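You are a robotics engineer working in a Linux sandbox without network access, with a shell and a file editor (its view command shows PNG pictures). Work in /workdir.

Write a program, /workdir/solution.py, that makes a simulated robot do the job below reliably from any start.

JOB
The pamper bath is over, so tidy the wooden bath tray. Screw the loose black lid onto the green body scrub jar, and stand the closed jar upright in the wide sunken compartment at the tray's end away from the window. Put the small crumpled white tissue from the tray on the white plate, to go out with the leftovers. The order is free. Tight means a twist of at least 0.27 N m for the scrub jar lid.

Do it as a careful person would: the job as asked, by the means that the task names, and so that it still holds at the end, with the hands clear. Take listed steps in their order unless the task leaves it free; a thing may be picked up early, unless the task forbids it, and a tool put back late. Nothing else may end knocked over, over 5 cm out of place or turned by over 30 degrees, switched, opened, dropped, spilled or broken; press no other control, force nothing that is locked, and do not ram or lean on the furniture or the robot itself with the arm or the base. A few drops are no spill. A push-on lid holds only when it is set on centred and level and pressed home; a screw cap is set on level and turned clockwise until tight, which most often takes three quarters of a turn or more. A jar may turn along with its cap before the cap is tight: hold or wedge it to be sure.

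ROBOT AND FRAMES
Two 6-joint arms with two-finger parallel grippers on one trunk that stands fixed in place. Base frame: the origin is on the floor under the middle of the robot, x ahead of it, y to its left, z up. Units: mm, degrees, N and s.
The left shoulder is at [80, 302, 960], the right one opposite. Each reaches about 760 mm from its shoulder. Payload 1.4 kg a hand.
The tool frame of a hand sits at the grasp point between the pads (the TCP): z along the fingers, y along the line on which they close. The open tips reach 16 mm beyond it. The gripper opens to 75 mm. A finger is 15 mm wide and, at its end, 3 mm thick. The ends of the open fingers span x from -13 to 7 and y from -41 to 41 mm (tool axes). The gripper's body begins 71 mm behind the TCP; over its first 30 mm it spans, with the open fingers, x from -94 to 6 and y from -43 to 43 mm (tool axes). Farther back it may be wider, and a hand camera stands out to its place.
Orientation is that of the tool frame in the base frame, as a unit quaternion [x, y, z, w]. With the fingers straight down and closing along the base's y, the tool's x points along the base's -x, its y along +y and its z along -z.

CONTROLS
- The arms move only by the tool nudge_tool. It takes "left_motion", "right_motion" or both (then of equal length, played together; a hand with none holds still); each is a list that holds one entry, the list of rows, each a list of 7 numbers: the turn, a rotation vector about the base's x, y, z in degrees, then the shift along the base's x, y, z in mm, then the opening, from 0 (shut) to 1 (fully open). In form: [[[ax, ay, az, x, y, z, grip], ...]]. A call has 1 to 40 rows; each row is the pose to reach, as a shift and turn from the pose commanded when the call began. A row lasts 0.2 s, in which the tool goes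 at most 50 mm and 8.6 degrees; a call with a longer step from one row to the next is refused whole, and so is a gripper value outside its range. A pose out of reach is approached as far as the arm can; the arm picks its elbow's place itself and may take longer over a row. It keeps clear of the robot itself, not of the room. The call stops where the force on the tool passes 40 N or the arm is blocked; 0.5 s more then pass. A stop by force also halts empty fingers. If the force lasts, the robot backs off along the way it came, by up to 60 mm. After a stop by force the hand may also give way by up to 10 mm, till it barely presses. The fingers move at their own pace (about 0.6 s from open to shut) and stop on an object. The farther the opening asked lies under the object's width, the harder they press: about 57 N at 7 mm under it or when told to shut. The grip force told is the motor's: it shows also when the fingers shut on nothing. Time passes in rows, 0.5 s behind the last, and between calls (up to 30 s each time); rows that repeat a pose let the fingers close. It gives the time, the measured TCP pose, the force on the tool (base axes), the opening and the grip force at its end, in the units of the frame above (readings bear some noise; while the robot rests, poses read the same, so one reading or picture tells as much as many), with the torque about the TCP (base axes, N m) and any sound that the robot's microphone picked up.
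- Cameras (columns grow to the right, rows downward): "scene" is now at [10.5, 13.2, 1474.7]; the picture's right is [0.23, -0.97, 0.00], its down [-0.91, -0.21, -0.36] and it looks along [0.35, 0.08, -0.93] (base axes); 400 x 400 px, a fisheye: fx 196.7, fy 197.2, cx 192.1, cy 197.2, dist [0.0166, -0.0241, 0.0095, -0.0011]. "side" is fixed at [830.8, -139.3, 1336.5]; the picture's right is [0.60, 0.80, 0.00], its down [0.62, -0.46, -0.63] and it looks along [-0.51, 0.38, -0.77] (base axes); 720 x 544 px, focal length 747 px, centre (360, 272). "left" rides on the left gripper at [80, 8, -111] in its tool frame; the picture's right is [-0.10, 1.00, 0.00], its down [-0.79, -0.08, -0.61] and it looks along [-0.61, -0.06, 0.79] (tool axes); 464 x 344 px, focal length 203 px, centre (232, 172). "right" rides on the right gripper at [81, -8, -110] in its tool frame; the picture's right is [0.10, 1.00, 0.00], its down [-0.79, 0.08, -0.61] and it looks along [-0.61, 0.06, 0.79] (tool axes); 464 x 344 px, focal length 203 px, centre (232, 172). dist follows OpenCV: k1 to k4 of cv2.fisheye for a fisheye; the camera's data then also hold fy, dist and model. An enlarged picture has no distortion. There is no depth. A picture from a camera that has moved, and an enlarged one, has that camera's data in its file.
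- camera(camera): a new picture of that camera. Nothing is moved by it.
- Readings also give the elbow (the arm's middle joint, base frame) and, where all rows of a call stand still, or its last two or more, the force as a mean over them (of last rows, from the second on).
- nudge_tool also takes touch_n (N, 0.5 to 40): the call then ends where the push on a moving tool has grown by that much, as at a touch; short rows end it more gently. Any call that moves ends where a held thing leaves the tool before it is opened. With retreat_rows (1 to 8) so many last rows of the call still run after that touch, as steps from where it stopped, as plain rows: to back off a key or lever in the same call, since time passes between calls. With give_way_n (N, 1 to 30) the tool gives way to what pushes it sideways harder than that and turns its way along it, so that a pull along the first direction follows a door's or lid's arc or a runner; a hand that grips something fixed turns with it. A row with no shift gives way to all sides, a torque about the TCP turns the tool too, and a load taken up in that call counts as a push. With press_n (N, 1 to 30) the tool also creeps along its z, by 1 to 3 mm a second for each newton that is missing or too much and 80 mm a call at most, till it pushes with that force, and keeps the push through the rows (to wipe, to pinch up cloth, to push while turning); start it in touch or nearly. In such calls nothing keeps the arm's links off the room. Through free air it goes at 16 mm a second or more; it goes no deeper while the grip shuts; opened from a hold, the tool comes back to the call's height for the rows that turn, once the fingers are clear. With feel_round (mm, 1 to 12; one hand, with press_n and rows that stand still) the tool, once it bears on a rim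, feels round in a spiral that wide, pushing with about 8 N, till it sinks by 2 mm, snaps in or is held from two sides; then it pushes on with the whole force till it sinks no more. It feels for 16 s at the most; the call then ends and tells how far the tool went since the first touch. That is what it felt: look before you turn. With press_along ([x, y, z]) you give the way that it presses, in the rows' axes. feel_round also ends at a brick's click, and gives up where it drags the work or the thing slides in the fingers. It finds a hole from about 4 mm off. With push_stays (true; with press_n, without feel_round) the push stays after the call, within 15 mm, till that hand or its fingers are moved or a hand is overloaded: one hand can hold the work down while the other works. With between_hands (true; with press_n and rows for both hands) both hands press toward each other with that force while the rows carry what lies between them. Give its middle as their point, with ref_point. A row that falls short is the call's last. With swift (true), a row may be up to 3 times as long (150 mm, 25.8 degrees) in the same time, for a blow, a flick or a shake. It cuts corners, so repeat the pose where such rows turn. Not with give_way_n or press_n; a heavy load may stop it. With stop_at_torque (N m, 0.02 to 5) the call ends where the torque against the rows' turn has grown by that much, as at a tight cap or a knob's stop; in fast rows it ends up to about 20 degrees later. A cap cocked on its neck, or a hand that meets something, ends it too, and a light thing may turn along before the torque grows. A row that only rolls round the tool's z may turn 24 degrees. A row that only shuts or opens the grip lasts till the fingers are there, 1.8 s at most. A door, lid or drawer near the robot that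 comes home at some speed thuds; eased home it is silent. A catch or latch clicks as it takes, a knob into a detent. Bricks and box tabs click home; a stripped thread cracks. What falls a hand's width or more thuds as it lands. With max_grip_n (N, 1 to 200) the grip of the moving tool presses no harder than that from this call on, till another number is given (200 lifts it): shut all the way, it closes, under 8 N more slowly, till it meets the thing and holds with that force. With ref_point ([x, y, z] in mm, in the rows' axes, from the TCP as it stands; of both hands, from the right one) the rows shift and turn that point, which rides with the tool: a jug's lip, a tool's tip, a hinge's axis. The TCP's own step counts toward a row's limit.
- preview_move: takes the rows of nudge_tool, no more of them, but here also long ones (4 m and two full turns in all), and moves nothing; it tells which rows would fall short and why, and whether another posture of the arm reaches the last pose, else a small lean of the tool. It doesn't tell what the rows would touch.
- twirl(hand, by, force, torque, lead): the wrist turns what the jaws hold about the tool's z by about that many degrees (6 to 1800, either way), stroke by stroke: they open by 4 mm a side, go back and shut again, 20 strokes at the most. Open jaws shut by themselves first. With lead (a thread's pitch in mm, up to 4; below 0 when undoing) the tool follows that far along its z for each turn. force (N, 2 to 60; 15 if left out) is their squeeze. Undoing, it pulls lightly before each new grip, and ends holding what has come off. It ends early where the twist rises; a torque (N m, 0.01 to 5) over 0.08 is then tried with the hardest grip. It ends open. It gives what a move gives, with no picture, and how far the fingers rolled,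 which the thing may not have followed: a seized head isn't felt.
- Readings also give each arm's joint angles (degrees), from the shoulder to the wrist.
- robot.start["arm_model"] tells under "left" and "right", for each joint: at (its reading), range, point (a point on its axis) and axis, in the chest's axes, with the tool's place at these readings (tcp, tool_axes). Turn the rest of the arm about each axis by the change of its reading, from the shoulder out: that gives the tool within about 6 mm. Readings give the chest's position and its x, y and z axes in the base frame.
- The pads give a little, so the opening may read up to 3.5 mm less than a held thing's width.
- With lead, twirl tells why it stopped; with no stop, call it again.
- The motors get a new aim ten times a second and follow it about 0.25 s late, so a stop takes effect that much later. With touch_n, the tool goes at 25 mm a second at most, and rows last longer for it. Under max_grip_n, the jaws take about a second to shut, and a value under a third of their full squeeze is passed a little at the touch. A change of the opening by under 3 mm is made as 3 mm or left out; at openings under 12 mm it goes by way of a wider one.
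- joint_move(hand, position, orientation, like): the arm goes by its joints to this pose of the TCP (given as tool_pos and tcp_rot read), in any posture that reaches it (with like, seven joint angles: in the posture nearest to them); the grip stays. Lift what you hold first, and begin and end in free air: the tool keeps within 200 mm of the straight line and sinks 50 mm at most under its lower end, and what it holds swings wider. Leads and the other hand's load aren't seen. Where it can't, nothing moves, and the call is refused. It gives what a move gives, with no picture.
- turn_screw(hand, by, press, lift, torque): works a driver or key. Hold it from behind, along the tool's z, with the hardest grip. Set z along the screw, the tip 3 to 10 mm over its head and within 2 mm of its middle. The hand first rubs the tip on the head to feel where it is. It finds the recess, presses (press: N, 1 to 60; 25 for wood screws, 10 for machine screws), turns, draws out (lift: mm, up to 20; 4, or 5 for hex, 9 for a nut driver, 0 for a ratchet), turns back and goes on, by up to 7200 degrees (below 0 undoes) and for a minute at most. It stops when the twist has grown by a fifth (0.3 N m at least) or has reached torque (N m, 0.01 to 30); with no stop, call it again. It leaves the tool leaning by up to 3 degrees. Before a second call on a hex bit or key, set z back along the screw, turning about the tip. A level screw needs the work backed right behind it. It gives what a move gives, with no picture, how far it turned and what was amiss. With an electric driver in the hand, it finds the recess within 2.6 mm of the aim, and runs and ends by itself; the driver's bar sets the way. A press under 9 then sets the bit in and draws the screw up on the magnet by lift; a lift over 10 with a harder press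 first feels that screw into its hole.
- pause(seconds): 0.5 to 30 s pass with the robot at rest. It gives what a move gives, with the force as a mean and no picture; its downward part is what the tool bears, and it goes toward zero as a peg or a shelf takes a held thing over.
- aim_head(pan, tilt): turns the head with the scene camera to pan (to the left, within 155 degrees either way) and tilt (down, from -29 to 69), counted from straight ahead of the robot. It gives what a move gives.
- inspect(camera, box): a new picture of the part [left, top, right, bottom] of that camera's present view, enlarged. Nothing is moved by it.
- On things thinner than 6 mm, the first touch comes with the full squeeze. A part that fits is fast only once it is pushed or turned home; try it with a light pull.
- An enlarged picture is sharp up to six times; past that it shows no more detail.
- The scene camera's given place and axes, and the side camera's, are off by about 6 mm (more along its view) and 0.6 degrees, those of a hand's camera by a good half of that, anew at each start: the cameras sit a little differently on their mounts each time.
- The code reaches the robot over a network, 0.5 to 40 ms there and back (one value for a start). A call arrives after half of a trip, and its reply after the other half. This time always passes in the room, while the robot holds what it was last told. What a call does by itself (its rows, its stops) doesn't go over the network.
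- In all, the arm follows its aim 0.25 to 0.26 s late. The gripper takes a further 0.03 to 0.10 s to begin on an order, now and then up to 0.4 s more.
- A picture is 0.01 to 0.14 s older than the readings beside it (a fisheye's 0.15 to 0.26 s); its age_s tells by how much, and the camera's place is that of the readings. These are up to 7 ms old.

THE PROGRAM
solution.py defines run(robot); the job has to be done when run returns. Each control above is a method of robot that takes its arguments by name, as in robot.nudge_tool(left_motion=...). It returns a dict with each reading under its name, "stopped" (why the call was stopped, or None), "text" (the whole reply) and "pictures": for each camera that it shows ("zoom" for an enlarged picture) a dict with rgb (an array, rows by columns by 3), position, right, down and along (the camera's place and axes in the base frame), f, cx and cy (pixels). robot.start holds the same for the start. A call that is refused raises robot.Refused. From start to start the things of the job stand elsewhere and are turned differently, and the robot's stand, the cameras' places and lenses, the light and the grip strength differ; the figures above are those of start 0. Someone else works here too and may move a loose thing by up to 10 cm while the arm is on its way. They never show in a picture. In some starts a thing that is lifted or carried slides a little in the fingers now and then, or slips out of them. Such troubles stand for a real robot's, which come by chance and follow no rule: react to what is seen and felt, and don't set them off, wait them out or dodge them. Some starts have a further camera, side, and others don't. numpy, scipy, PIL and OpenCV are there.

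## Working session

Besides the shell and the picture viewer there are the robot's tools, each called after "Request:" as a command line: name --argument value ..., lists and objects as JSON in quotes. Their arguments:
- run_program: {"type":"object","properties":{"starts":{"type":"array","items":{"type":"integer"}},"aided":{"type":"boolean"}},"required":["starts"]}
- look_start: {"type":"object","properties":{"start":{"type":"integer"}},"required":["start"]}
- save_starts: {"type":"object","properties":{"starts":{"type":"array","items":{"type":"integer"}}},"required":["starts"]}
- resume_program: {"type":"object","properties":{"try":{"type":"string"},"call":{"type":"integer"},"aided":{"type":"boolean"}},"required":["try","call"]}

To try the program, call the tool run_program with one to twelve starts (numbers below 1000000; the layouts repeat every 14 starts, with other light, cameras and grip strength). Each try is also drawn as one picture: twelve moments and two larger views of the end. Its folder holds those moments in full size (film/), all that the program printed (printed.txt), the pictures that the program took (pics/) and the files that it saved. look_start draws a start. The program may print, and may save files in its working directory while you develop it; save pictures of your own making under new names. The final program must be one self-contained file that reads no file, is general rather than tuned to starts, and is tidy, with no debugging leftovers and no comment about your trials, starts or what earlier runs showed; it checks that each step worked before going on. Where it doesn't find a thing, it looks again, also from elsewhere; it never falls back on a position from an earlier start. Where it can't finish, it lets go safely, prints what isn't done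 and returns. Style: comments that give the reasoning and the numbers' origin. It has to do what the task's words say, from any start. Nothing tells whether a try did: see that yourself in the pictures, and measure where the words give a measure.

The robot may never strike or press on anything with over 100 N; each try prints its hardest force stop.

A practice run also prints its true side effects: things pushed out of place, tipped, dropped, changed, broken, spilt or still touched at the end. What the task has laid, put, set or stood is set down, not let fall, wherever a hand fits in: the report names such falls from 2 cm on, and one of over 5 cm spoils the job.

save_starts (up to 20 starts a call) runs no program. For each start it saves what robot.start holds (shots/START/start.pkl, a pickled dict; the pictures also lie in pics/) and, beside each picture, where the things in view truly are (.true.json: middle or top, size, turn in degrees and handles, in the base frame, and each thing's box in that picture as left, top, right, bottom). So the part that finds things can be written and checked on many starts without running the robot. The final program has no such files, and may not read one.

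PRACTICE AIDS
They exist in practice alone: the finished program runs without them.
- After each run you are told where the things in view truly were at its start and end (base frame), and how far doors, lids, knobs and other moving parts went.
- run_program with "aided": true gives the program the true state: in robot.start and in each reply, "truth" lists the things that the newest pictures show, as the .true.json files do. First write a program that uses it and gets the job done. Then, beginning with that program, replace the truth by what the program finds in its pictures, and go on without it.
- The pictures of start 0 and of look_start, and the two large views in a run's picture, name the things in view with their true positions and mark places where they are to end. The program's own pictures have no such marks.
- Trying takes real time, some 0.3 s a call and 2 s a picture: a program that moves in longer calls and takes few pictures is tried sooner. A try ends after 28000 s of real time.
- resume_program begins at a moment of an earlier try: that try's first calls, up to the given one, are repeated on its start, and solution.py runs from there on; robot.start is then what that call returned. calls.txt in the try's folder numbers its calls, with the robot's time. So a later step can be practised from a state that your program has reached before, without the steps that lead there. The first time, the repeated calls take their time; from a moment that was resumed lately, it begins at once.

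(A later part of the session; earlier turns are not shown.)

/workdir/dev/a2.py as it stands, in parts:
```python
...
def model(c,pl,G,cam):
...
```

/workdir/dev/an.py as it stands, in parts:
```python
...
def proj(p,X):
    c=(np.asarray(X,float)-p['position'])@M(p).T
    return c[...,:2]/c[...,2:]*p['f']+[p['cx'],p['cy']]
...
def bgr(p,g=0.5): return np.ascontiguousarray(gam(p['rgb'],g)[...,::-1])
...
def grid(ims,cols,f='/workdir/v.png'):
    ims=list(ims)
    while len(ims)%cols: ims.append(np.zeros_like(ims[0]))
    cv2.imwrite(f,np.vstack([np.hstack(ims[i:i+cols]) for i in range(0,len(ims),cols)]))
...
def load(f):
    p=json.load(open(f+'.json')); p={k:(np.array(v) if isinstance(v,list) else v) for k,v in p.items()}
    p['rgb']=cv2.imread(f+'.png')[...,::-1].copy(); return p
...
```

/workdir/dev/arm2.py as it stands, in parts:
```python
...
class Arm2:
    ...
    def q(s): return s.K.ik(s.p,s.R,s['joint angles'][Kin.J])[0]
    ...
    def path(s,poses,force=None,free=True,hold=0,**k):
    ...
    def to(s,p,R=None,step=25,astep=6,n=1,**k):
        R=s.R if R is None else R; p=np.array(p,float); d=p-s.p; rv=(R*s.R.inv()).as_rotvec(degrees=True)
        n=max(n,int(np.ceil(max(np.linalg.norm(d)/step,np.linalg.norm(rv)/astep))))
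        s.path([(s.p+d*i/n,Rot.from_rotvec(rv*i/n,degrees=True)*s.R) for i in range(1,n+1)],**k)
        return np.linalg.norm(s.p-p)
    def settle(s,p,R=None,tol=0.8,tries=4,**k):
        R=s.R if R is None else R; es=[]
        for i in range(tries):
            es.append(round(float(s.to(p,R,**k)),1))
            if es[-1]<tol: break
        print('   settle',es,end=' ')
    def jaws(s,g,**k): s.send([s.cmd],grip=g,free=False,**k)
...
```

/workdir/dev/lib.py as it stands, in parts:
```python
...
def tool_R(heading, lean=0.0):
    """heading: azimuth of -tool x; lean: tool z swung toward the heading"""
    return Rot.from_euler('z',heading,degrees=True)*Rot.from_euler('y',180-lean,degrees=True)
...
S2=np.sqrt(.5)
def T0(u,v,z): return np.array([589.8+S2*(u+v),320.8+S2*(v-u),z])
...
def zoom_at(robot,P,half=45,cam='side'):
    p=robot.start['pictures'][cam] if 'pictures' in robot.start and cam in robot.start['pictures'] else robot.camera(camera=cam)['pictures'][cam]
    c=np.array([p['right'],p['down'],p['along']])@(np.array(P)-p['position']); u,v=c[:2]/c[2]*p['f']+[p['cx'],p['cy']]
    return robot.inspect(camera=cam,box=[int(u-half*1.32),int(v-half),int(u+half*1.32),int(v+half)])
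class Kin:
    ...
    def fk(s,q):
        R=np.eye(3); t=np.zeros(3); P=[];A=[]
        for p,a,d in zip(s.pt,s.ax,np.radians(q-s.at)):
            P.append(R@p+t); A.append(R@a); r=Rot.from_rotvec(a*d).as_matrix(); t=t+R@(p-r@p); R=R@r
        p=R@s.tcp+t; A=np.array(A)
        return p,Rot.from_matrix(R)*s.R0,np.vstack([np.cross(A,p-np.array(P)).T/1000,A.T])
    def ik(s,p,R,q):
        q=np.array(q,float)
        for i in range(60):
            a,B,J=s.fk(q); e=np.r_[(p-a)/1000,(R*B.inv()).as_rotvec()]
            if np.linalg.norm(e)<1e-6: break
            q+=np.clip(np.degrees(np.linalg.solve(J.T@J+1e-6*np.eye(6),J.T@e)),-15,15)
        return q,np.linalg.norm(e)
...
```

View /workdir/v.png

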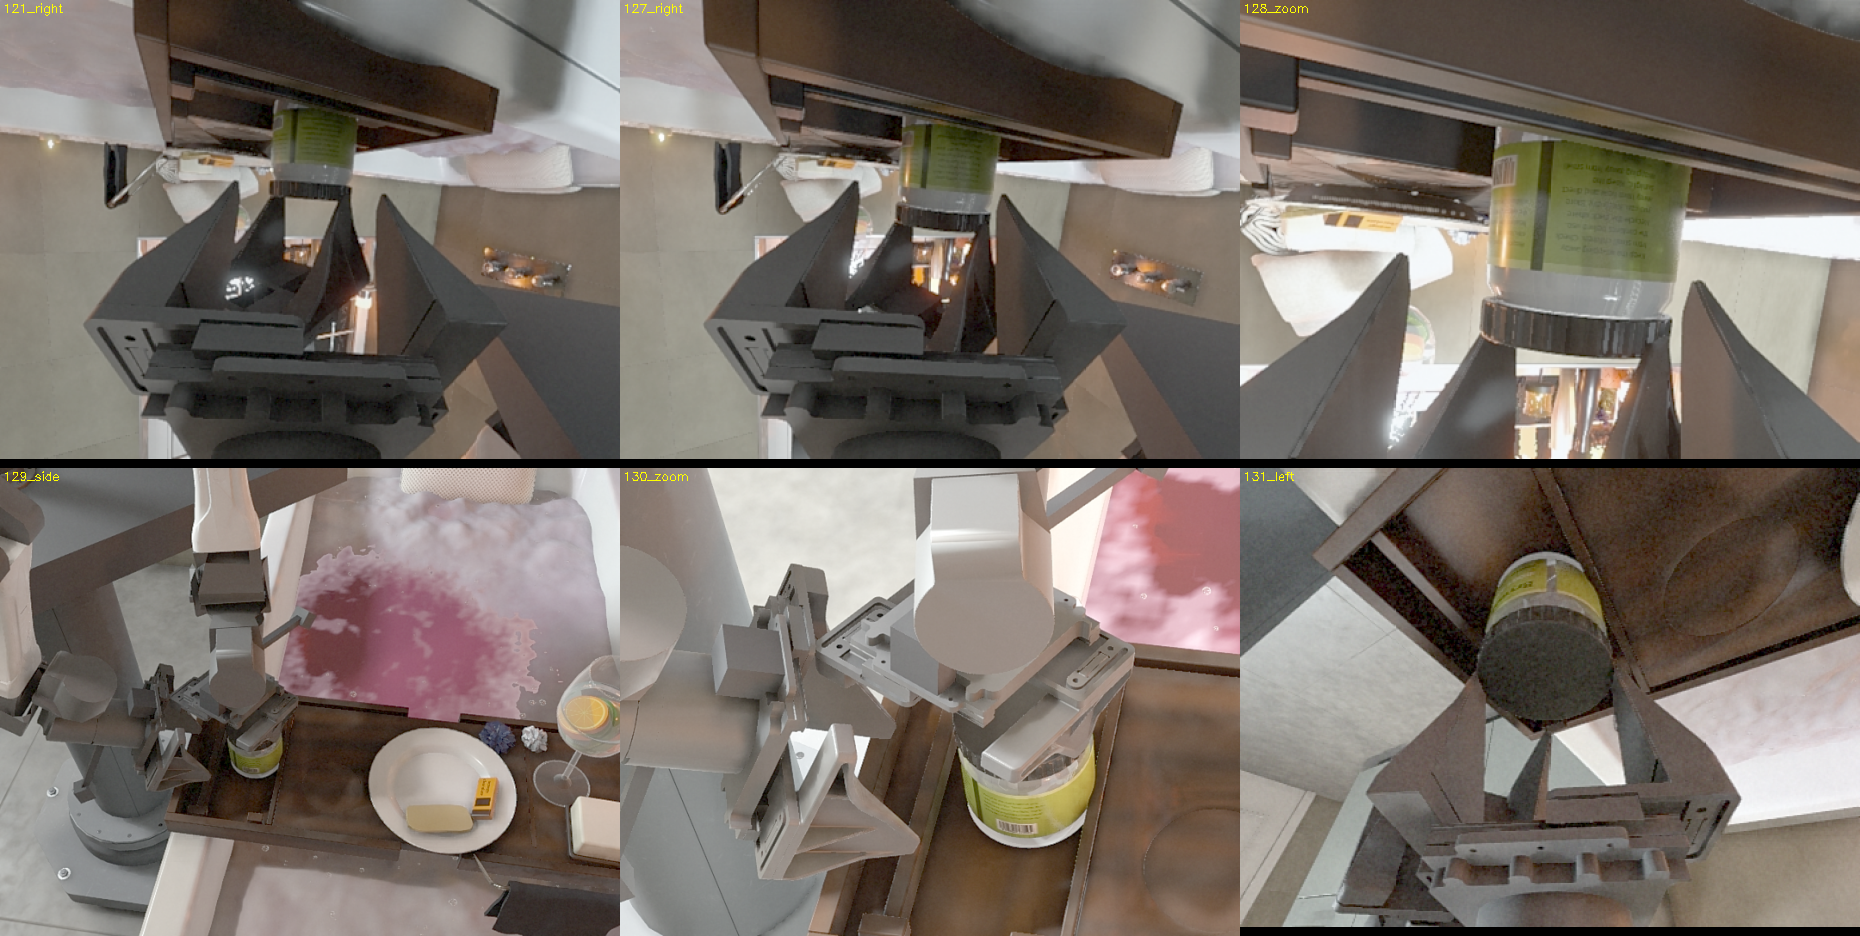

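```bash
cd /workdir; cat > dev/e15.py <<'E'
def run(robot):
    s=robot.start; m=s['arm_model']; Rr=Arm2(robot,'right',m,s); L=Arm2(robot,'left',m,s); log=[]
    Rr.to([330,-300,850],tool_R(0,0))
    for h,l in ((53,0),(-37,0),(-127,0),(-37,50),(-100,30)):
        L.to([450,140,800],tool_R(-37,0)); L.settle([450,140,780],tool_R(h,l),tol=2,tries=2)
        log.append((L.last,zoom_at(robot,L.p+L.R.apply([-20,0,-90]),150)['pictures']['zoom']))
    pickle.dump(log,open('log.pkl','wb'))
E
./mk e15
cat > /tmp/a.py <<'E'
import sys; sys.path.insert(0,'/workdir/dev')
from an import *
log=pickle.load(open('/workdir/runs/021_start0/log.pkl','rb')); ims=[]
def box(x0,x1,y,z0,z1):
    E=[]
    t=np.linspace(0,1,40)[:,None]
    C=np.array([[x,yy,z] for x in(x0,x1) for yy in(-y,y) for z in(z0,z1)],float)
    for i in range(8):
        for j in range(i):
            if (C[i]!=C[j]).sum()==1: E.append(C[i]+t*(C[j]-C[i]))
    return np.vstack(E)
for rep,s in log:
    R=Rot.from_quat(rep['left_tcp_rot']); p=np.array(rep['left_tool_pos'])
    for pic in (s,):
        im=bgr(pic).copy()
        for B,col in ((box(-94,6,43,-71,-101),(0,255,0)),(box(-94,6,90,-80,-90),(0,0,255)),(np.array([[80,8,-111],[5,37.5,16],[5,-37.5,16]]),(255,255,0))):
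            for u,v in proj(pic,p+R.apply(B)): cv2.circle(im,(int(u),int(v)),1 if len(B)>5 else 3,col,-1)
        ims.append(im)
grid(ims,3)
E
```

```text
(no output)
```

Request:
run_program --starts '[0]' --aided true

```text
start 0: the program ran to its end; ended at 32 s after 20 calls; force stops 0; side effects: none; picture: runs/021_start0/film.png
truly, at the start (base frame, mm): body scrub jar middle [399.0, 214.0, 629.0], turned -152.0 degrees; bath tray's end compartment top [368.0, 99.0, 570.0], turned -45.0 degrees; crumpled tissue middle [594.0, 436.0, 604.0], turned -15.0 degrees; snack plate middle [573.0, 273.0, 598.0], turned -45.0 degrees; scrub jar lid middle [481.0, 141.0, 595.0], turned -45.0 degrees; crumpled wrapper middle [560.0, 399.0, 599.0], turned -35.0 degrees; orange slice middle [651.0, 404.0, 733.0], turned -52.0 degrees; wine glass middle [662.0, 416.0, 697.0], turned -45.0 degrees; lime slice middle [662.0, 416.0, 721.0], turned -50.0 degrees; cheese slice middle [606.0, 235.0, 606.0], turned -33.0 degrees; chocolate bar middle [621.0, 306.0, 604.0], turned -56.0 degrees; cheese slice middle [605.0, 236.0, 602.0], turned -38.0 degrees; bath tray middle [590.0, 321.0, 580.0], turned -45.0 degrees
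truly, at the end (base frame, mm): body scrub jar middle [399.0, 214.0, 629.0], turned -152.0 degrees; bath tray's end compartment top [368.0, 99.0, 570.0], turned -45.0 degrees; crumpled tissue middle [594.0, 436.0, 604.0], turned -15.0 degrees; snack plate middle [573.0, 273.0, 598.0], turned -45.0 degrees; scrub jar lid middle [481.0, 141.0, 595.0], turned -45.0 degrees; cheese slice middle [606.0, 235.0, 606.0], turned -33.0 degrees; cheese slice middle [605.0, 236.0, 602.0], turned -38.0 degrees; chocolate bar middle [621.0, 306.0, 604.0], turned -56.0 degrees; bath tray middle [590.0, 321.0, 580.0], turned -45.0 degrees; crumpled wrapper middle [560.0, 399.0, 599.0], turned -35.0 degrees; orange slice middle [651.0, 404.0, 733.0], turned -52.0 degrees; wine glass middle [662.0, 416.0, 697.0], turned -45.0 degrees; lime slice middle [662.0, 416.0, 721.0], turned -50.0 degrees; make-up cloth middle [779.0, 233.0, 647.0], its own corners [[742.0, 191.0, 594.0], [825.0, 272.0, 603.0], [813.0, 270.0, 591.0], [727.0, 193.0, 597.0]], 12% lying open; wire book rest middle [781.0, 269.0, 667.0], turned to -0.0 degrees (shut 0.0, open 35.0); soap bar middle [752.0, 397.0, 610.0], turned -48.0 degrees
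truly, parts that move: wire book rest turns from 0 (shut) to 35 (open) degrees: -0 at the start, -0 to -0 on the way, -0 at the end
   settle [3.2, 0.9]    settle [2.6, 3.5]    settle [7.8, 4.3]    settle [0.9]    settle [2.1, 2.5]
```

```bash
cd /workdir; python3 /tmp/a.py
```

```text
(no output)
```

View /workdir/v.png

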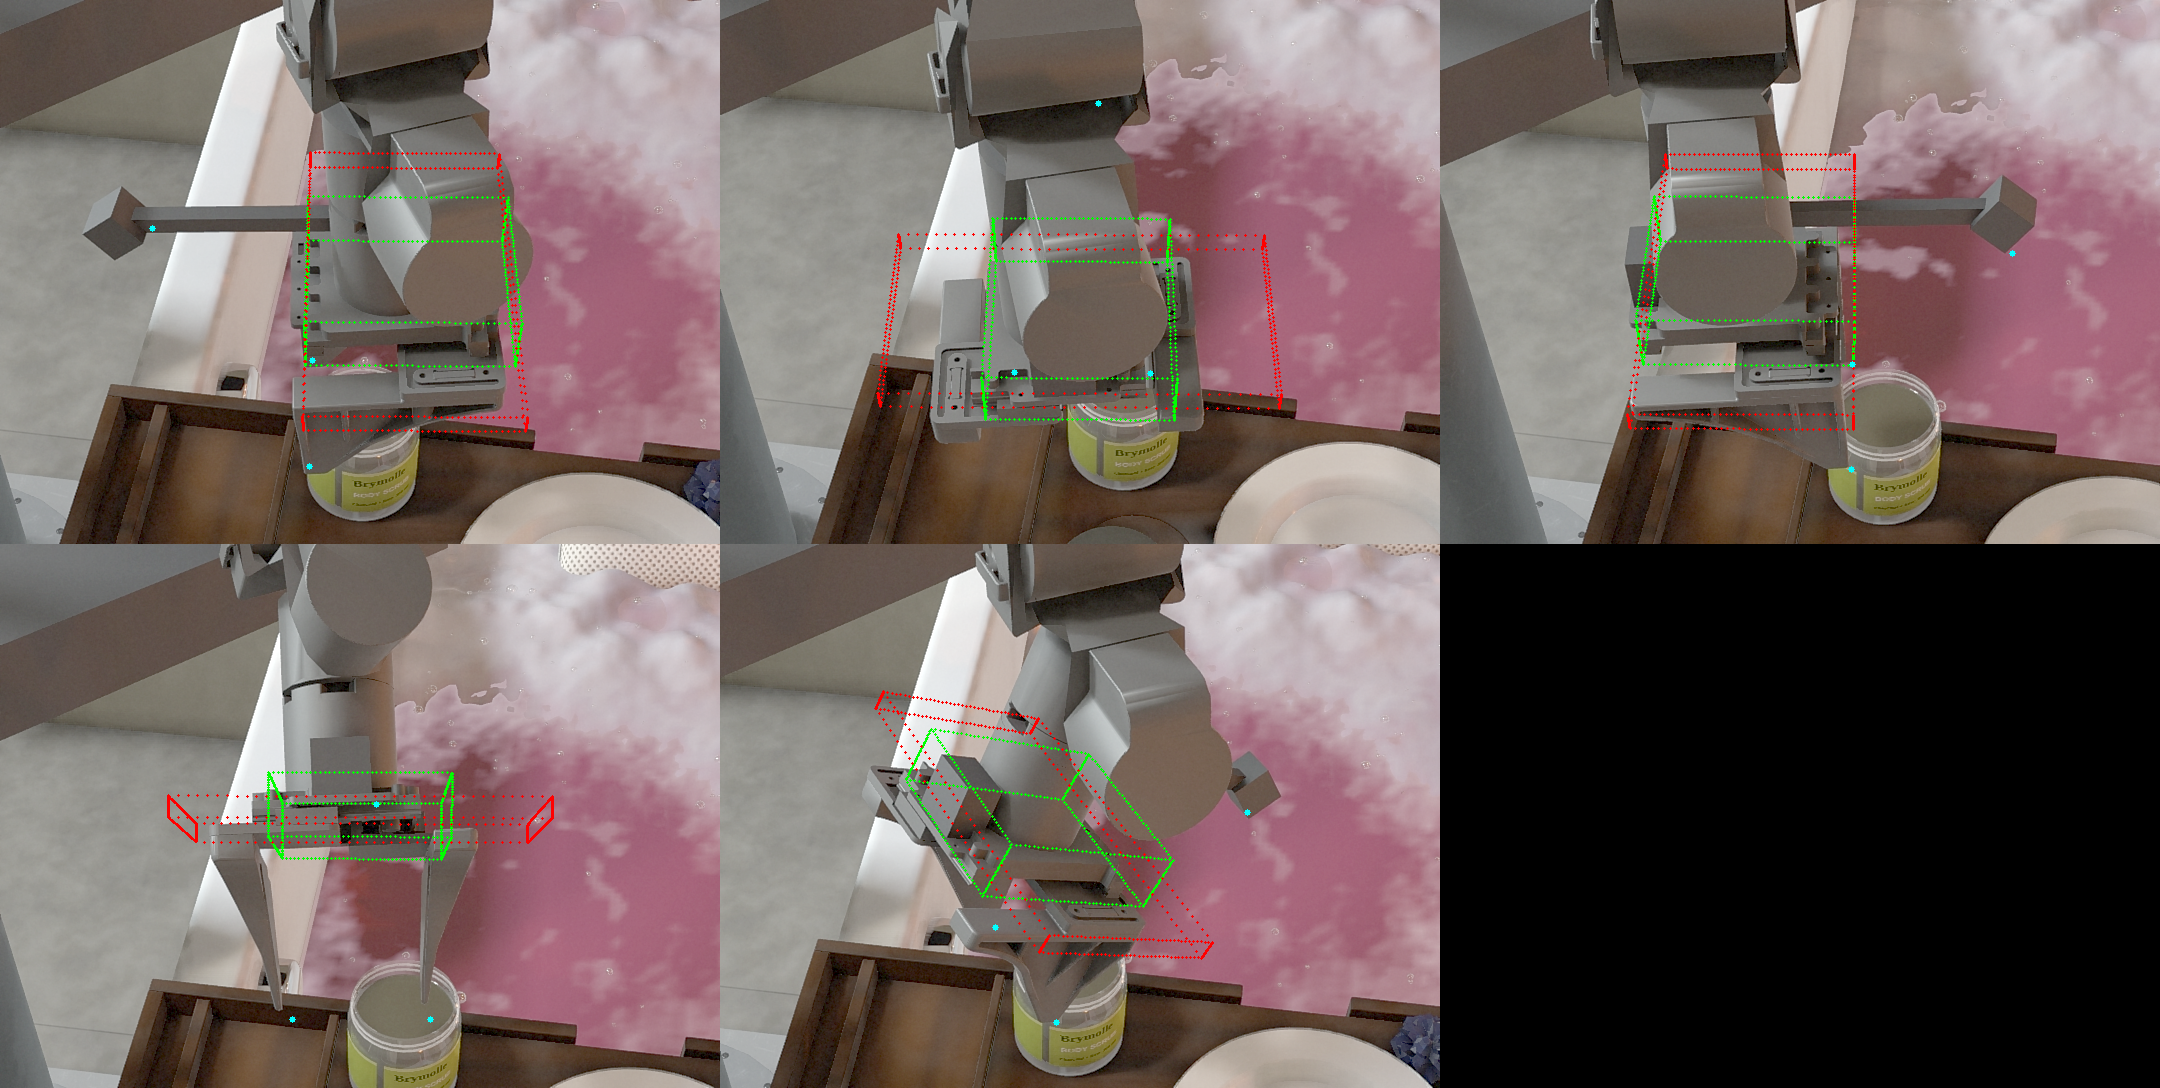

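```bash
cd /workdir
cat > dev/shape.py <<'E'
exec(open('/workdir/dev/lib.py').read())
from scipy.spatial import cKDTree
def prism(a,b,n=5):
    o=[]
    for t in np.linspace(0,1,int(abs(a[4]-b[4])/n)+2):
        x0,x1,y0,y1,z=np.array(a)*(1-t)+np.array(b)*t
        X,Y=np.meshgrid(np.linspace(x0,x1,int((x1-x0)/n)+2),np.linspace(y0,y1,int((y1-y0)/n)+2)); o.append(np.c_[X.ravel(),Y.ravel(),np.full(X.size,z)])
    return np.vstack(o)
def hand(side,w=73):
    h=w/2; f=np.vstack([prism((-13,7,h,h+3.5,16),(-90,6,h,h+25,-66)),prism((-90,6,h,h+25,-66),(-90,6,h,h+25,-82))])
    return dict(f=np.vstack([f,f*[1,-1,1]]),b=np.vstack([prism((-94,6,-43,43,-71),(-94,6,-43,43,-101)),prism((-96,-70,-16,16,-100),(-96,-70,-16,16,-132)),prism((-75,-15,-30,30,-100),(-75,-15,-30,30,-250),8)]),
      c=np.vstack([prism((76,110,side*8-14,side*8+14,-104),(76,110,side*8-14,side*8+14,-140)),prism((-15,80,side*8-4,side*8+4,-120),(-15,80,side*8-4,side*8+4,-130))]))
HL=np.vstack(list(hand(1).values())); HR=np.vstack(list(hand(-1).values()))
if __name__=='__main__':
  rel=np.arange(-180,180,15); print('left heading - right heading',rel)
  for ll in (12,20,28):
    for rl,h,back in((62,48,16),(72,45,16),(72,45,24),(80,43,16),(80,43,24),(62,25,16),(72,22,16),(80,20,16)):
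        tree=cKDTree(tool_R(0,rl).apply(HR)+[-back,0,h])
        print(ll,rl,h,back,np.array([tree.query(tool_R(a,ll).apply(HL)+[0,0,88])[0].min() for a in rel]).astype(int))
E
python3 dev/shape.py
```

```text
left heading - right heading [-180 -165 -150 -135 -120 -105  -90  -75  -60  -45  -30  -15    0   15   30   45   60   75   90  105  120  135  150  165]
12 62 48 16 [0 0 0 0 0 0 0 0 0 0 0 0 0 0 0 0 0 0 0 0 0 0 0 0]
12 72 45 16 [0 0 0 0 0 0 0 0 0 0 0 1 1 0 0 0 0 0 0 0 0 0 0 0]
12 72 45 24 [1 0 0 0 0 0 0 0 0 0 0 1 1 0 0 0 0 0 0 0 0 0 0 0]
12 80 43 16 [1 0 0 1 1 1 1 0 1 1 1 2 6 2 1 1 1 0 1 1 1 1 0 0]
12 80 43 24 [5 1 0 1 1 2 2 1 1 2 2 4 8 4 2 2 1 1 2 2 1 1 0 1]
12 62 25 16 [0 0 0 0 0 0 0 0 0 0 0 0 0 0 0 0 0 0 0 0 0 0 0 0]
12 72 22 16 [ 3  0  0  0  0  0  0  0  0  2  2  5 14  5  2  2  0  0  0  0  0  0  0  0]
12 80 20 16 [12  5  3  1  2  8  6  5  4  6  5 12 20 12  5  6  4  5  6  8  2  1  3  5]
20 62 48 16 [0 0 0 0 0 0 0 0 0 0 0 0 0 0 0 0 0 0 0 0 0 0 0 0]
20 72 45 16 [0 0 0 0 0 0 0 0 0 0 0 1 0 0 0 0 0 0 0 0 0 0 0 0]
20 72 45 24 [1 0 0 0 0 0 1 0 1 0 0 1 0 0 0 0 1 0 1 0 0 0 0 0]
20 80 43 16 [1 0 0 0 1 4 2 0 0 1 1 1 0 1 1 1 0 0 2 4 1 0 0 0]
20 80 43 24 [5 1 2 3 4 8 4 2 2 1 1 3 0 1 1 1 2 2 4 8 4 3 2 1]
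20 62 25 16 [0 0 0 0 0 0 0 0 0 0 0 0 0 0 0 0 0 0 0 0 0 0 0 0]
20 72 22 16 [4 0 1 0 0 0 1 1 0 1 1 7 4 4 1 1 0 1 1 0 0 0 1 0]
20 80 20 16 [13  6  6  6  7 11  9  6  6  7  6 13 13 13  6  7  6  6  9 11  7  6  6  6]
28 62 48 16 [0 0 0 0 0 0 0 0 0 0 0 0 0 0 0 0 0 0 0 0 0 0 0 0]
28 72 45 16 [0 0 0 0 0 0 0 0 0 0 0 0 0 0 0 0 0 0 0 0 0 0 0 0]
28 72 45 24 [2 1 0 1 0 1 1 0 0 1 0 1 0 0 0 1 0 0 1 1 0 1 0 1]
28 80 43 16 [1 0 1 1 1 1 3 0 1 0 0 0 0 0 0 0 1 0 3 1 1 1 1 0]
28 80 43 24 [6 2 2 3 3 5 8 4 0 2 1 0 0 0 0 2 0 4 8 5 3 3 2 2]
28 62 25 16 [0 0 0 0 0 0 0 0 0 0 0 0 0 0 0 0 0 0 0 0 0 0 0 0]
28 72 22 16 [5 0 2 0 1 0 0 0 0 0 1 1 0 0 1 0 0 0 0 0 1 0 2 0]
28 80 20 16 [13  6  6  7  8 11 13  7  7  6  7 10  1  0  7  6  7  7 13 11  8  7  6  6]
```

```bash
cd /workdir; cat > /tmp/b.py <<'E'
__name__='x'; exec(open('/workdir/dev/shape.py').read())
rel=np.arange(-60,61,10); print('left heading - right heading',rel)
for ll in (-20,-10,0,6,12):
    for rl,h,back in((62,48,16),(62,48,28),(72,45,16),(72,45,28),(62,25,20),(72,22,20),(72,14,24)):
        tree=cKDTree(tool_R(0,rl).apply(HR)+[-back,0,h])
        print(ll,rl,h,back,np.array([tree.query(tool_R(a,ll).apply(HL)+[0,0,88])[0].min() for a in rel]).astype(int))
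E
python3 /tmp/b.py
```

```text
left heading - right heading [-60 -50 -40 -30 -20 -10   0  10  20  30  40  50  60]
-20 62 48 16 [0 0 0 0 0 1 1 1 0 0 0 0 0]
-20 62 48 28 [0 0 0 0 0 2 4 2 0 0 0 0 0]
-20 72 45 16 [0 0 0 1 0 1 2 1 0 1 0 0 0]
-20 72 45 28 [1 0 2 0 2 2 8 2 2 0 2 0 1]
-20 62 25 20 [0 0 0 0 1 0 3 0 1 0 0 0 0]
-20 72 22 20 [ 1  1  3  3  3  6 12  6  3  3  3  1  1]
-20 72 14 24 [ 5  6  8  8  9 13 19 13  9  8  8  6  5]
-10 62 48 16 [0 0 0 0 0 0 0 0 0 0 0 0 0]
-10 62 48 28 [0 0 0 1 1 2 5 2 1 1 0 0 0]
-10 72 45 16 [0 0 0 0 0 1 2 1 0 0 0 0 0]
-10 72 45 28 [0 2 0 1 2 4 9 4 2 1 0 2 0]
-10 62 25 20 [0 0 0 0 0 2 5 2 0 0 0 0 0]
-10 72 22 20 [ 1  2  2  3  4  7 13  7  4  3  2  2  1]
-10 72 14 24 [ 5  7  8  8  9 14 20 14  9  8  8  7  5]
0 62 48 16 [0 0 0 0 0 0 0 0 0 0 0 0 0]
0 62 48 28 [0 0 0 0 0 1 1 1 0 0 0 0 0]
0 72 45 16 [0 0 0 0 0 1 2 1 0 0 0 0 0]
0 72 45 28 [ 1  0  1  1  1  5 11  5  1  1  1  0  1]
0 62 25 20 [0 0 0 0 0 2 7 2 0 0 0 0 0]
0 72 22 20 [ 1  2  3  3  3  9 15  9  3  3  3  2  1]
0 72 14 24 [ 7  7  8  8 10 16 22 16 10  8  8  7  7]
6 62 48 16 [0 0 0 0 0 0 0 0 0 0 0 0 0]
6 62 48 28 [0 0 0 0 0 0 0 0 0 0 0 0 0]
6 72 45 16 [0 0 0 0 1 1 1 1 1 0 0 0 0]
6 72 45 28 [0 1 1 1 1 4 4 3 1 1 1 1 0]
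6 62 25 20 [0 0 0 0 1 3 8 3 1 0 0 0 0]
6 72 22 20 [ 2  3  3  3  4 10 16 10  4  3  3  3  2]
6 72 14 24 [ 7  8  8  8 12 17 23 17 12  8  8  8  7]
12 62 48 16 [0 0 0 0 0 0 0 0 0 0 0 0 0]
12 62 48 28 [0 0 0 0 0 0 0 0 0 0 0 0 0]
12 72 45 16 [0 0 0 0 0 0 1 0 0 0 0 0 0]
12 72 45 28 [1 1 1 1 1 0 1 0 0 1 1 1 1]
12 62 25 20 [0 0 0 0 0 1 1 1 0 0 0 0 0]
12 72 22 20 [ 1  3  4  3  6 11 15 11  6  3  4  3  1]
12 72 14 24 [ 7  8  8  8 13 18 22 18 13  8  8  8  7]
```

```bash
cd /workdir
cat dev/e2.py | head -40; python3 - <<'E'
import sys; sys.path.insert(0,'/workdir/dev')
from an import *
st,log=pickle.load(open('/workdir/runs/004_start5/log.pkl','rb'))
ims=[]
for tag,rep,ps in log:
    im=bgr(ps[0]); cv2.putText(im,str(tag),(5,330),0,0.5,(0,255,255)); ims.append(im)
grid(ims,4)
E
```

```text
def run(robot):
    L=Arm(robot,'left'); Rr=Arm(robot,'right')
    Rr.to([300,-200,880])
    T={t['name']:t for t in robot.start['truth']}
    c=np.array(T["bath tray's end compartment"]['top'])
    o=c-[368,99,570]
    log=[]
    def shot(tag):
        ps=[robot.camera(camera='left')['pictures']['left']]
        ps.append(robot.inspect(camera='left',box=[116,40,348,212])['pictures']['zoom'])
        log.append((tag,{k:v for k,v in L.last.items() if k!='pictures'},ps))
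    for i,(p,h,l) in enumerate([([440,220,800],0,0),([440,220,740],0,0),([440,220,740],-60,0),([440,220,740],-115,0),([440,220,740],-60,0),([440,220,740],0,0),([440,220,740],45,0),([440,220,740],90,0),([440,220,740],45,0),([440,220,740],0,0),([470,200,740],-20,25),([400,200,740],-20,-20)]):
        L.to(np.array(p)+o*0.5,tool_R(h,l)); L.show(str(i)); shot(i)
    pickle.dump((robot.start,log),open('log.pkl','wb'))
```

View /workdir/v.png

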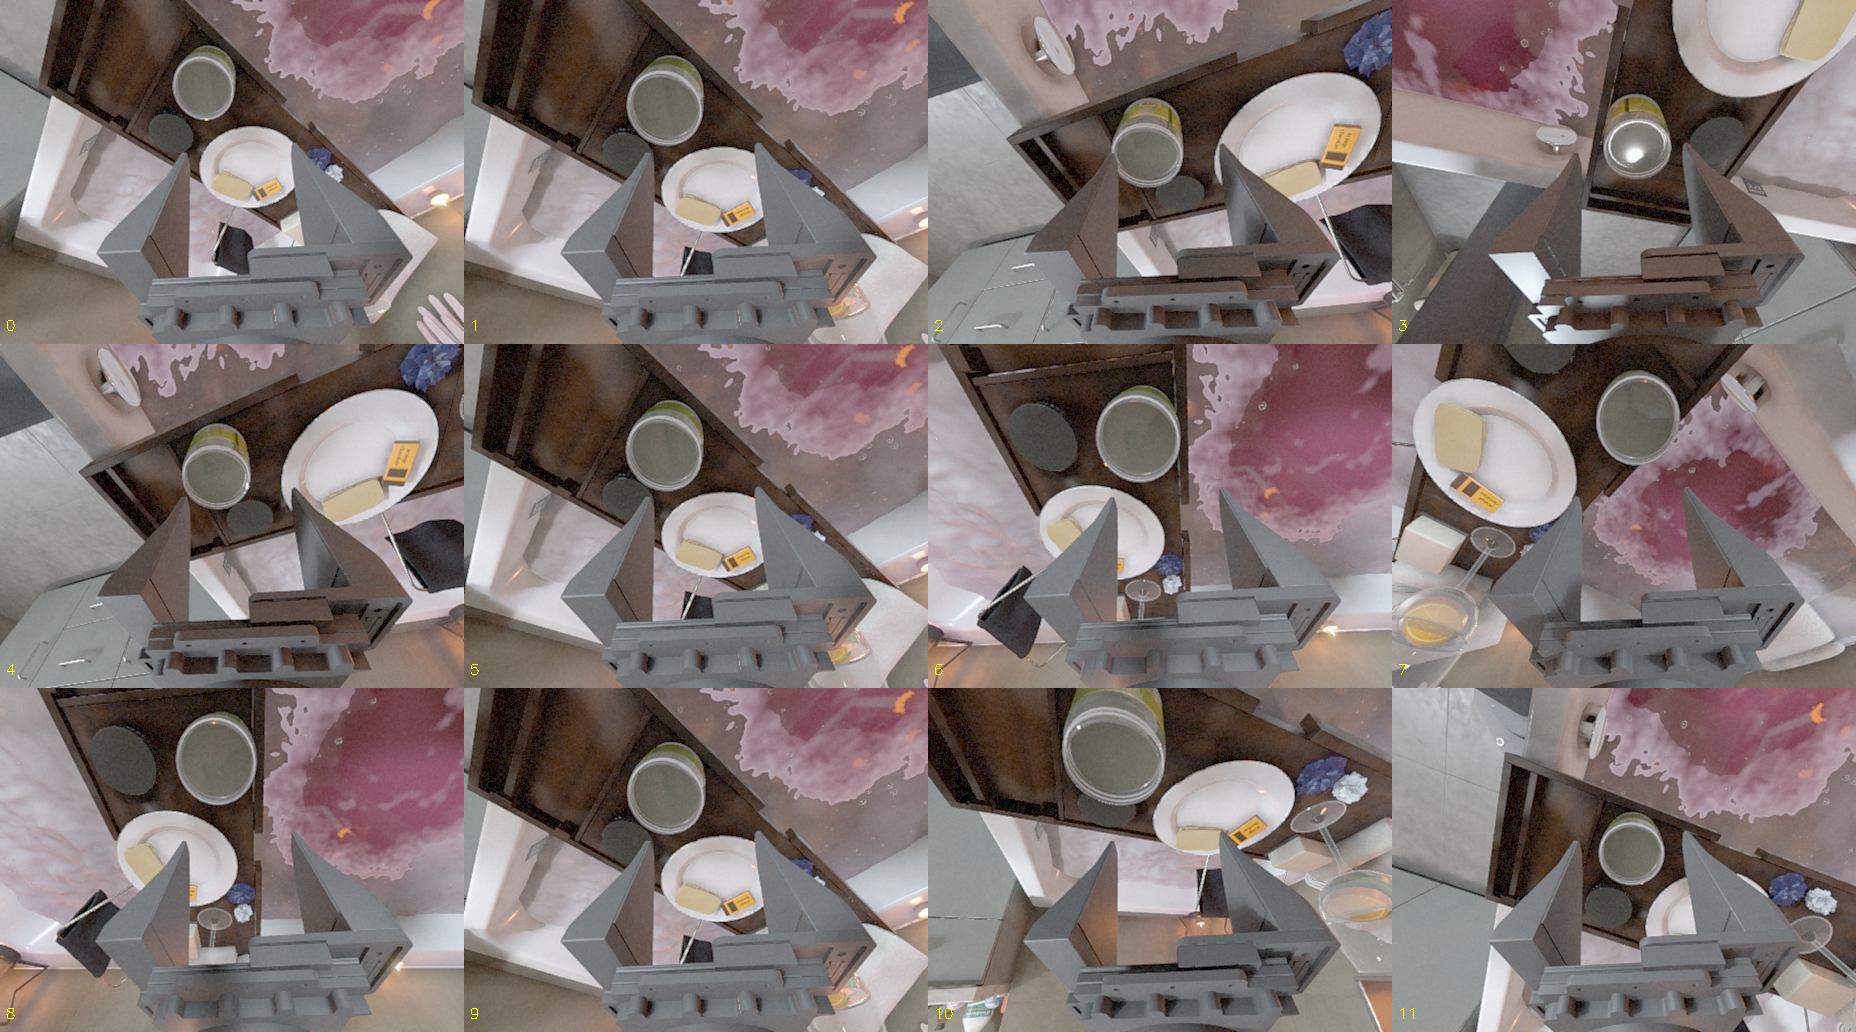

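```bash
cd /workdir; cat > /tmp/b.py <<'E'
__name__='x'; exec(open('/workdir/dev/shape.py').read())
m=pickle.load(open('/workdir/shots/0/start.pkl','rb'))['arm_model']; K=Kin(m['left']); KR=Kin(m['right'])
H=np.vstack(list(hand(1,52).values()))
def uv(P,k):
    d=P[...,:2]-T0(0,0,0)[:2]-k*np.array([35.36,-35.36]); return S2*(d[...,0]-d[...,1]),S2*(d[...,0]+d[...,1])
def Tk(u,v,z,k): return T0(u+50*k,v,z)
for k in (0,2):
  print('k',k,'  rows heading, cols lean 35..65: glass clearance / low clearance over tray / elbow q4 / q5,q6,q7')
  for h in (-75,-60,-45,-30,-15,0,15,30,45,60):
    o=[]
    for l in (35,45,55,65):
        R=tool_R(h,l); p=Tk(-78,84,608,k); q,e=K.ik(p,R,[-10,70,60,0,90,0]); P=p+R.apply(H); g=Tk(-16,118,0,k)
        r=np.hypot(*(P-g)[:,:2].T); d=np.minimum(np.hypot(r,P[:,2]-np.clip(P[:,2],735,765))-47,r-5).min()
        u,v=uv(P,k); far=np.linalg.norm(P-p,axis=1)>40; low=(P[far&(abs(u)<120),2]-600).min()
        o.append('%3d/%3d/%3d/%3d,%3d,%4d'%(d,low,*q[2:]) if e<1e-4 else ' '*24)
    print('%4d'%h,*o,sep=' | ')
print('hold')
for k in (0,1,2):
  for u in (-40,0,40):
    o=[]
    for h in (55,62,70,78):
        fw=np.array([np.cos(np.radians(h)),np.sin(np.radians(h)),0]); c=Tk(u,-312,0,k)
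        q1,e=KR.ik(c-fw*22+[0,0,622],tool_R(h,72),[50,80,100,-70,100,0]); q2,e=KR.ik(c-fw*70+[0,0,626],tool_R(h,72),[50,80,100,-70,100,0])
        ql,e=K.ik(c+[0,0,690],tool_R(h+8,20 if k==2 else 12),[30,50,100,10,90,100])
        o.append('h%d q5 %4d %4d Lq7 %4d'%(h,q1[3],q2[3],ql[5]))
    print(k,'%3d'%u,*o,sep=' | ')
E
python3 /tmp/b.py
```

```text
k 0   rows heading, cols lean 35..65: glass clearance / low clearance over tray / elbow q4 / q5,q6,q7
 -75 |                          |                          |                          |                         
 -60 |                          |                          |                          |                         
 -45 | -17/ 18/ 45/ 29, 58, -60 |   0/ 15/ 54/ 18, 49, -59 |  19/ 12/ 59/  8, 39, -57 |  37/  9/ 61/ -3, 30, -53
 -30 | -11/ 18/ 59/ 12, 64, -43 |   6/ 15/ 69/ -2, 56, -41 |  26/ 12/ 76/-17, 48, -37 |  44/  9/ 79/-34, 41, -31
 -15 |  -9/ 18/ 67/  2, 72, -27 |   8/ 15/ 78/-16, 66, -25 |  28/ 12/ 85/-33, 61, -22 |  48/  9/ 88/-51, 56, -18
   0 | -12/ 18/ 71/ -4, 80, -13 |   5/ 15/ 83/-23, 78, -12 |  25/ 12/ 90/-42, 75, -10 |  43/  9/ 93/-60, 73,  -8
  15 | -18/ 18/ 73/ -6, 90,   0 |  -1/ 15/ 84/-26, 90,   0 |  17/ 12/ 91/-45, 90,   0 |  35/  9/ 94/-62, 90,   0
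  30 | -26/ 18/ 71/ -3,100,  14 | -11/  3/ 83/-23,103,  13 |   6/-22/ 89/-42,106,  11 |  25/-47/ 92/-59,108,   9
  45 | -31/ 18/ 66/  2,108,  29 | -20/  3/ 77/-15,114,  27 |  -5/-22/ 84/-32,120,  24 |  12/-47/ 87/-49,125,  19
  60 | -25/ 18/ 58/ 14,116,  44 | -25/  3/ 68/  0,124,  43 | -16/-22/ 74/-15,132,  39 |  -1/-47/ 77/-31,139,  33
k 2   rows heading, cols lean 35..65: glass clearance / low clearance over tray / elbow q4 / q5,q6,q7
 -75 |                          |                          |                          |                         
 -60 |                          |                          |                          |                         
 -45 |                          |                          |  19/ 12/ 33/ 12, 44, -45 |  37/  9/ 42/ -5, 36, -38
 -30 |                          |   6/ 15/ 44/  6, 62, -32 |  26/ 12/ 56/-12, 55, -28 |  44/  9/ 62/-30, 50, -22
 -15 |  -9/ 18/ 32/ 19, 76, -19 |   8/ 15/ 55/ -5, 72, -17 |  28/ 12/ 66/-25, 69, -15 |  48/  9/ 71/-43, 65, -12
   0 | -12/ 18/ 38/ 13, 86,  -5 |   5/ 15/ 59/-10, 84,  -5 |  25/ 12/ 70/-30, 83,  -4 |  43/  9/ 75/-48, 82,  -3
  15 | -18/ 18/ 38/ 14, 95,   8 |  -1/ 15/ 59/-10, 97,   7 |  17/ 12/ 70/-30, 98,   6 |  35/  9/ 75/-47,100,   4
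  30 | -26/ 18/ 29/ 21,104,  22 | -11/  3/ 54/ -3,109,  20 |   6/-22/ 65/-23,113,  17 |  25/-47/ 70/-41,117,  13
  45 |                          | -20/  3/ 41/ 10,119,  34 |  -5/-22/ 54/ -9,126,  31 |  12/-47/ 59/-27,132,  25
  60 |                          |                          | -16/-22/ 20/ 21,137,  48 |  -1/-47/ 35/  1,145,  42
hold
0 | -40 | h55 q5  -87  -98 Lq7   93 | h62 q5  -86  -97 Lq7  100 | h70 q5  -84  -94 Lq7  108 | h78 q5  -80  -88 Lq7  116
0 |   0 | h55 q5  -88  -99 Lq7   94 | h62 q5  -87  -97 Lq7  101 | h70 q5  -84  -93 Lq7  110 | h78 q5  -78  -85 Lq7  118
0 |  40 | h55 q5  -88  -99 Lq7   96 | h62 q5  -86  -96 Lq7  103 | h70 q5  -82  -89 Lq7  111 | h78 q5  -75  -80 Lq7  119
1 | -40 | h55 q5  -88  -99 Lq7   95 | h62 q5  -87  -97 Lq7  102 | h70 q5  -83  -92 Lq7  110 | h78 q5  -78  -84 Lq7  118
1 |   0 | h55 q5  -88  -99 Lq7   96 | h62 q5  -86  -95 Lq7  103 | h70 q5  -81  -88 Lq7  111 | h78 q5  -74  -78 Lq7  119
1 |  40 | h55 q5  -87  -97 Lq7   97 | h62 q5  -83  -91 Lq7  104 | h70 q5  -77  -83 Lq7  112 | h78 q5  -68  -71 Lq7  120
2 | -40 | h55 q5  -88  -98 Lq7  100 | h62 q5  -85  -94 Lq7  107 | h70 q5  -80  -87 Lq7  115 | h78 q5  -73  -76 Lq7  123
2 |   0 | h55 q5  -86  -96 Lq7  100 | h62 q5  -82  -90 Lq7  108 | h70 q5  -76  -81 Lq7  116 | h78 q5  -67  -68 Lq7  124
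2 |  40 | h55 q5  -83  -91 Lq7  101 | h62 q5  -78  -85 Lq7  108 | h70 q5  -70  -74 Lq7  117 | h78 q5  -60  -59 Lq7  125
```

```bash
cd /workdir
cat > /tmp/c.py <<'E'
exec(open('/workdir/dev/lib.py').read())
from scipy.optimize import least_squares
np.set_printoptions(precision=2)
D=pickle.load(open('/workdir/dev/err.pkl','rb'))
for s in (0,3,5):
    m=pickle.load(open(f'/workdir/shots/{s}/start.pkl','rb'))['arm_model']; K=Kin(m['left'])
    V=[d for d in D if d[0]==s]; cam=np.array([80,8,-111.])
    Q=[K.ik(np.array(v[2]['left_tool_pos']),Rot.from_quat(v[2]['left_tcp_rot']),np.array(v[2]['left_joint angles'])[Kin.J])[0] for v in V]
    def res(z,mode):
        o=[]
        for v,q in zip(V,Q):
            p0,R0,_=K.fk(q); x=v[3]; E=Rot.from_rotvec(x[:3],degrees=True)
            cR=E*R0; cp=p0+cR.apply(cam)+x[3:]
            if mode=='joint': p,R,_=K.fk(q+z[:6]); p=p+z[12:15]
            else: p=p0+z[3:6]; R=Rot.from_rotvec(z[:3],degrees=True)*R0
            o.append(np.r_[((R*Rot.from_rotvec(z[6:9],degrees=True))*cR.inv()).as_rotvec(degrees=True)*4,p+R.apply(cam+z[9:12])-cp])
        return np.r_[np.ravel(o),z[:6]*0.05,z[6:9]*2,z[9:12]*0.2,z[12:15]*[.3,.3,.1]]
    for mode in ('const','joint'):
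        r=least_squares(res,np.zeros(15),args=(mode,),loss='soft_l1'); e=r.fun[:6*len(V)].reshape(-1,6)/[4,4,4,1,1,1]
        print(s,mode,r.x,'\n    rms',np.sqrt((e**2).mean(0)))
        if mode=='joint' and s==5: print(e)
E
python3 /tmp/c.py
```

```text
0 const [ 1.35 -3.34  0.44 -3.25 -0.2   6.65 -0.05 -0.41 -0.99  3.03  0.46 -5.26  0.    0.    0.  ] 
    rms [0.35 0.28 0.24 0.74 1.51 2.91]
0 joint [  1.09  -0.17   1.66  -4.58   2.13   2.41   0.12  -0.17  -0.06   3.16   3.66  -4.25 -10.51   2.74  14.07] 
    rms [0.17 0.21 0.22 0.96 1.76 0.52]
3 const [ -0.34  -1.33  -0.26  -1.16   4.39   5.26  -0.01  -0.21  -2.48  -0.45 -10.09  -4.44   0.     0.     0.  ] 
    rms [0.34 0.28 0.34 0.56 2.66 1.97]
3 joint [ 0.23 -0.48  1.67 -2.62 -0.03  2.55 -0.03 -0.12  0.07 -0.09 -4.44 -2.17 -2.06  6.07 11.08] 
    rms [0.35 0.29 0.34 0.71 2.77 1.05]
5 const [-1.08  0.11  0.09  0.76  2.46  6.8   0.09  0.21 -0.02 -0.52 -5.05  1.56  0.    0.    0.  ] 
    rms [0.24 0.18 0.31 0.83 1.96 1.3 ]
5 joint [-0.39  0.61 -0.06 -0.73 -1.16 -0.17 -0.01  0.22  0.08 -0.39 -4.88  0.8  -0.16  2.9  10.59] 
    rms [0.23 0.2  0.22 0.77 1.9  0.96]
[[ 0.66  0.15  0.37 -0.97 -5.09  2.65]
 [-0.13  0.01 -0.06  0.13 -0.03 -0.66]
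 [-0.12 -0.17 -0.15 -0.88  0.1   0.23]
 [-0.27  0.02 -0.07  1.55 -0.38  0.13]
 [-0.   -0.08  0.35 -0.01  1.84  0.12]
 [-0.13  0.16  0.33 -0.18  2.21 -0.87]
 [-0.12  0.02  0.23  1.48  2.22 -0.04]
 [ 0.25 -0.21 -0.14 -0.39 -0.15 -0.93]
 [-0.06  0.03 -0.21 -0.35 -0.12 -0.5 ]
 [-0.01  0.02 -0.13  0.12  0.15 -0.15]
 [-0.   -0.24  0.13 -0.18 -1.87  1.26]
 [-0.02  0.55 -0.23  0.6  -0.84  0.27]]
```

```bash
cd /workdir
cat > dev/e16.py <<'E'
def run(robot):
    s=robot.start; m=s['arm_model']; Rr=Arm2(robot,'right',m,s); L=Arm2(robot,'left',m,s); log={}
    T={t['name']:t for t in s['truth']}; o=np.array(T["bath tray's end compartment"]['top'])-[368,99,570]; k=round(o[0]/35.36); o=np.array([35.36*k,-35.36*k,0])
    tr=lambda u,v,z: T0(u,v,z)+o
    def shot(tag,A,*boxes):
        ps=[robot.camera(camera=A.h)['pictures'][A.h] if b is None else robot.inspect(camera=A.h,box=list(b))['pictures']['zoom'] for b in boxes]
        log[tag]=({k:v for k,v in A.last.items() if k!='pictures'},ps)
    Z=(116,20,348,192)
    Rr.to([330,-300,850],tool_R(20,0)); L.to([260,520,880],tool_R(20,0))
    r=robot.aim_head(pan=22,tilt=59); log['head']=r
    log['wide']=robot.inspect(camera='scene',box=[95,95,295,295])['pictures']['zoom']
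    Rr.to([360,-160,790],tool_R(60,15)); shot('rtip',Rr,(150,90,314,212)); Rr.jaws(0.3); shot('rtip2',Rr,(150,90,314,212)); Rr.jaws(1); Rr.to([330,-300,850],tool_R(20,0))
    L.to(tr(-40,-240,800),tool_R(-30,0)); shot('over',L,None)
    fw=lambda h: np.array([np.cos(np.radians(h)),np.sin(np.radians(h)),0])
    L.to(tr(10,-50,735)-fw(-15)*125,tool_R(-15,8)); shot('tip',L,None,(150,90,314,212)); L.jaws(0.3); shot('tip2',L,(150,90,314,212)); L.jaws(1)
    jar=np.array(T['body scrub jar']['centre']); jar[2]=0
    L.to(jar+[0,0,740],tool_R(-45,0)); L.settle(jar+[0,0,712],tool_R(-45,0),tol=2,tries=2); shot('jar',L,None,Z)
    L.to(jar+[0,0,750]); L.to(tr(25,-204,730),tool_R(-15,20 if k==2 else 12)); shot('lid',L,None,Z)
    L.to(tr(-60,-150,800),tool_R(-20,10)); ts=np.array(T['crumpled tissue']['centre']); R=tool_R(-20,56)
    L.to(ts-R.apply([0,0,170])+[0,0,40],R); L.to(ts-R.apply([0,0,70])+[0,0,25],R); shot('tissue',L,None,Z)
    pickle.dump((s,log),open('log.pkl','wb'))
E
./mk e16
```

```text
(no output)
```

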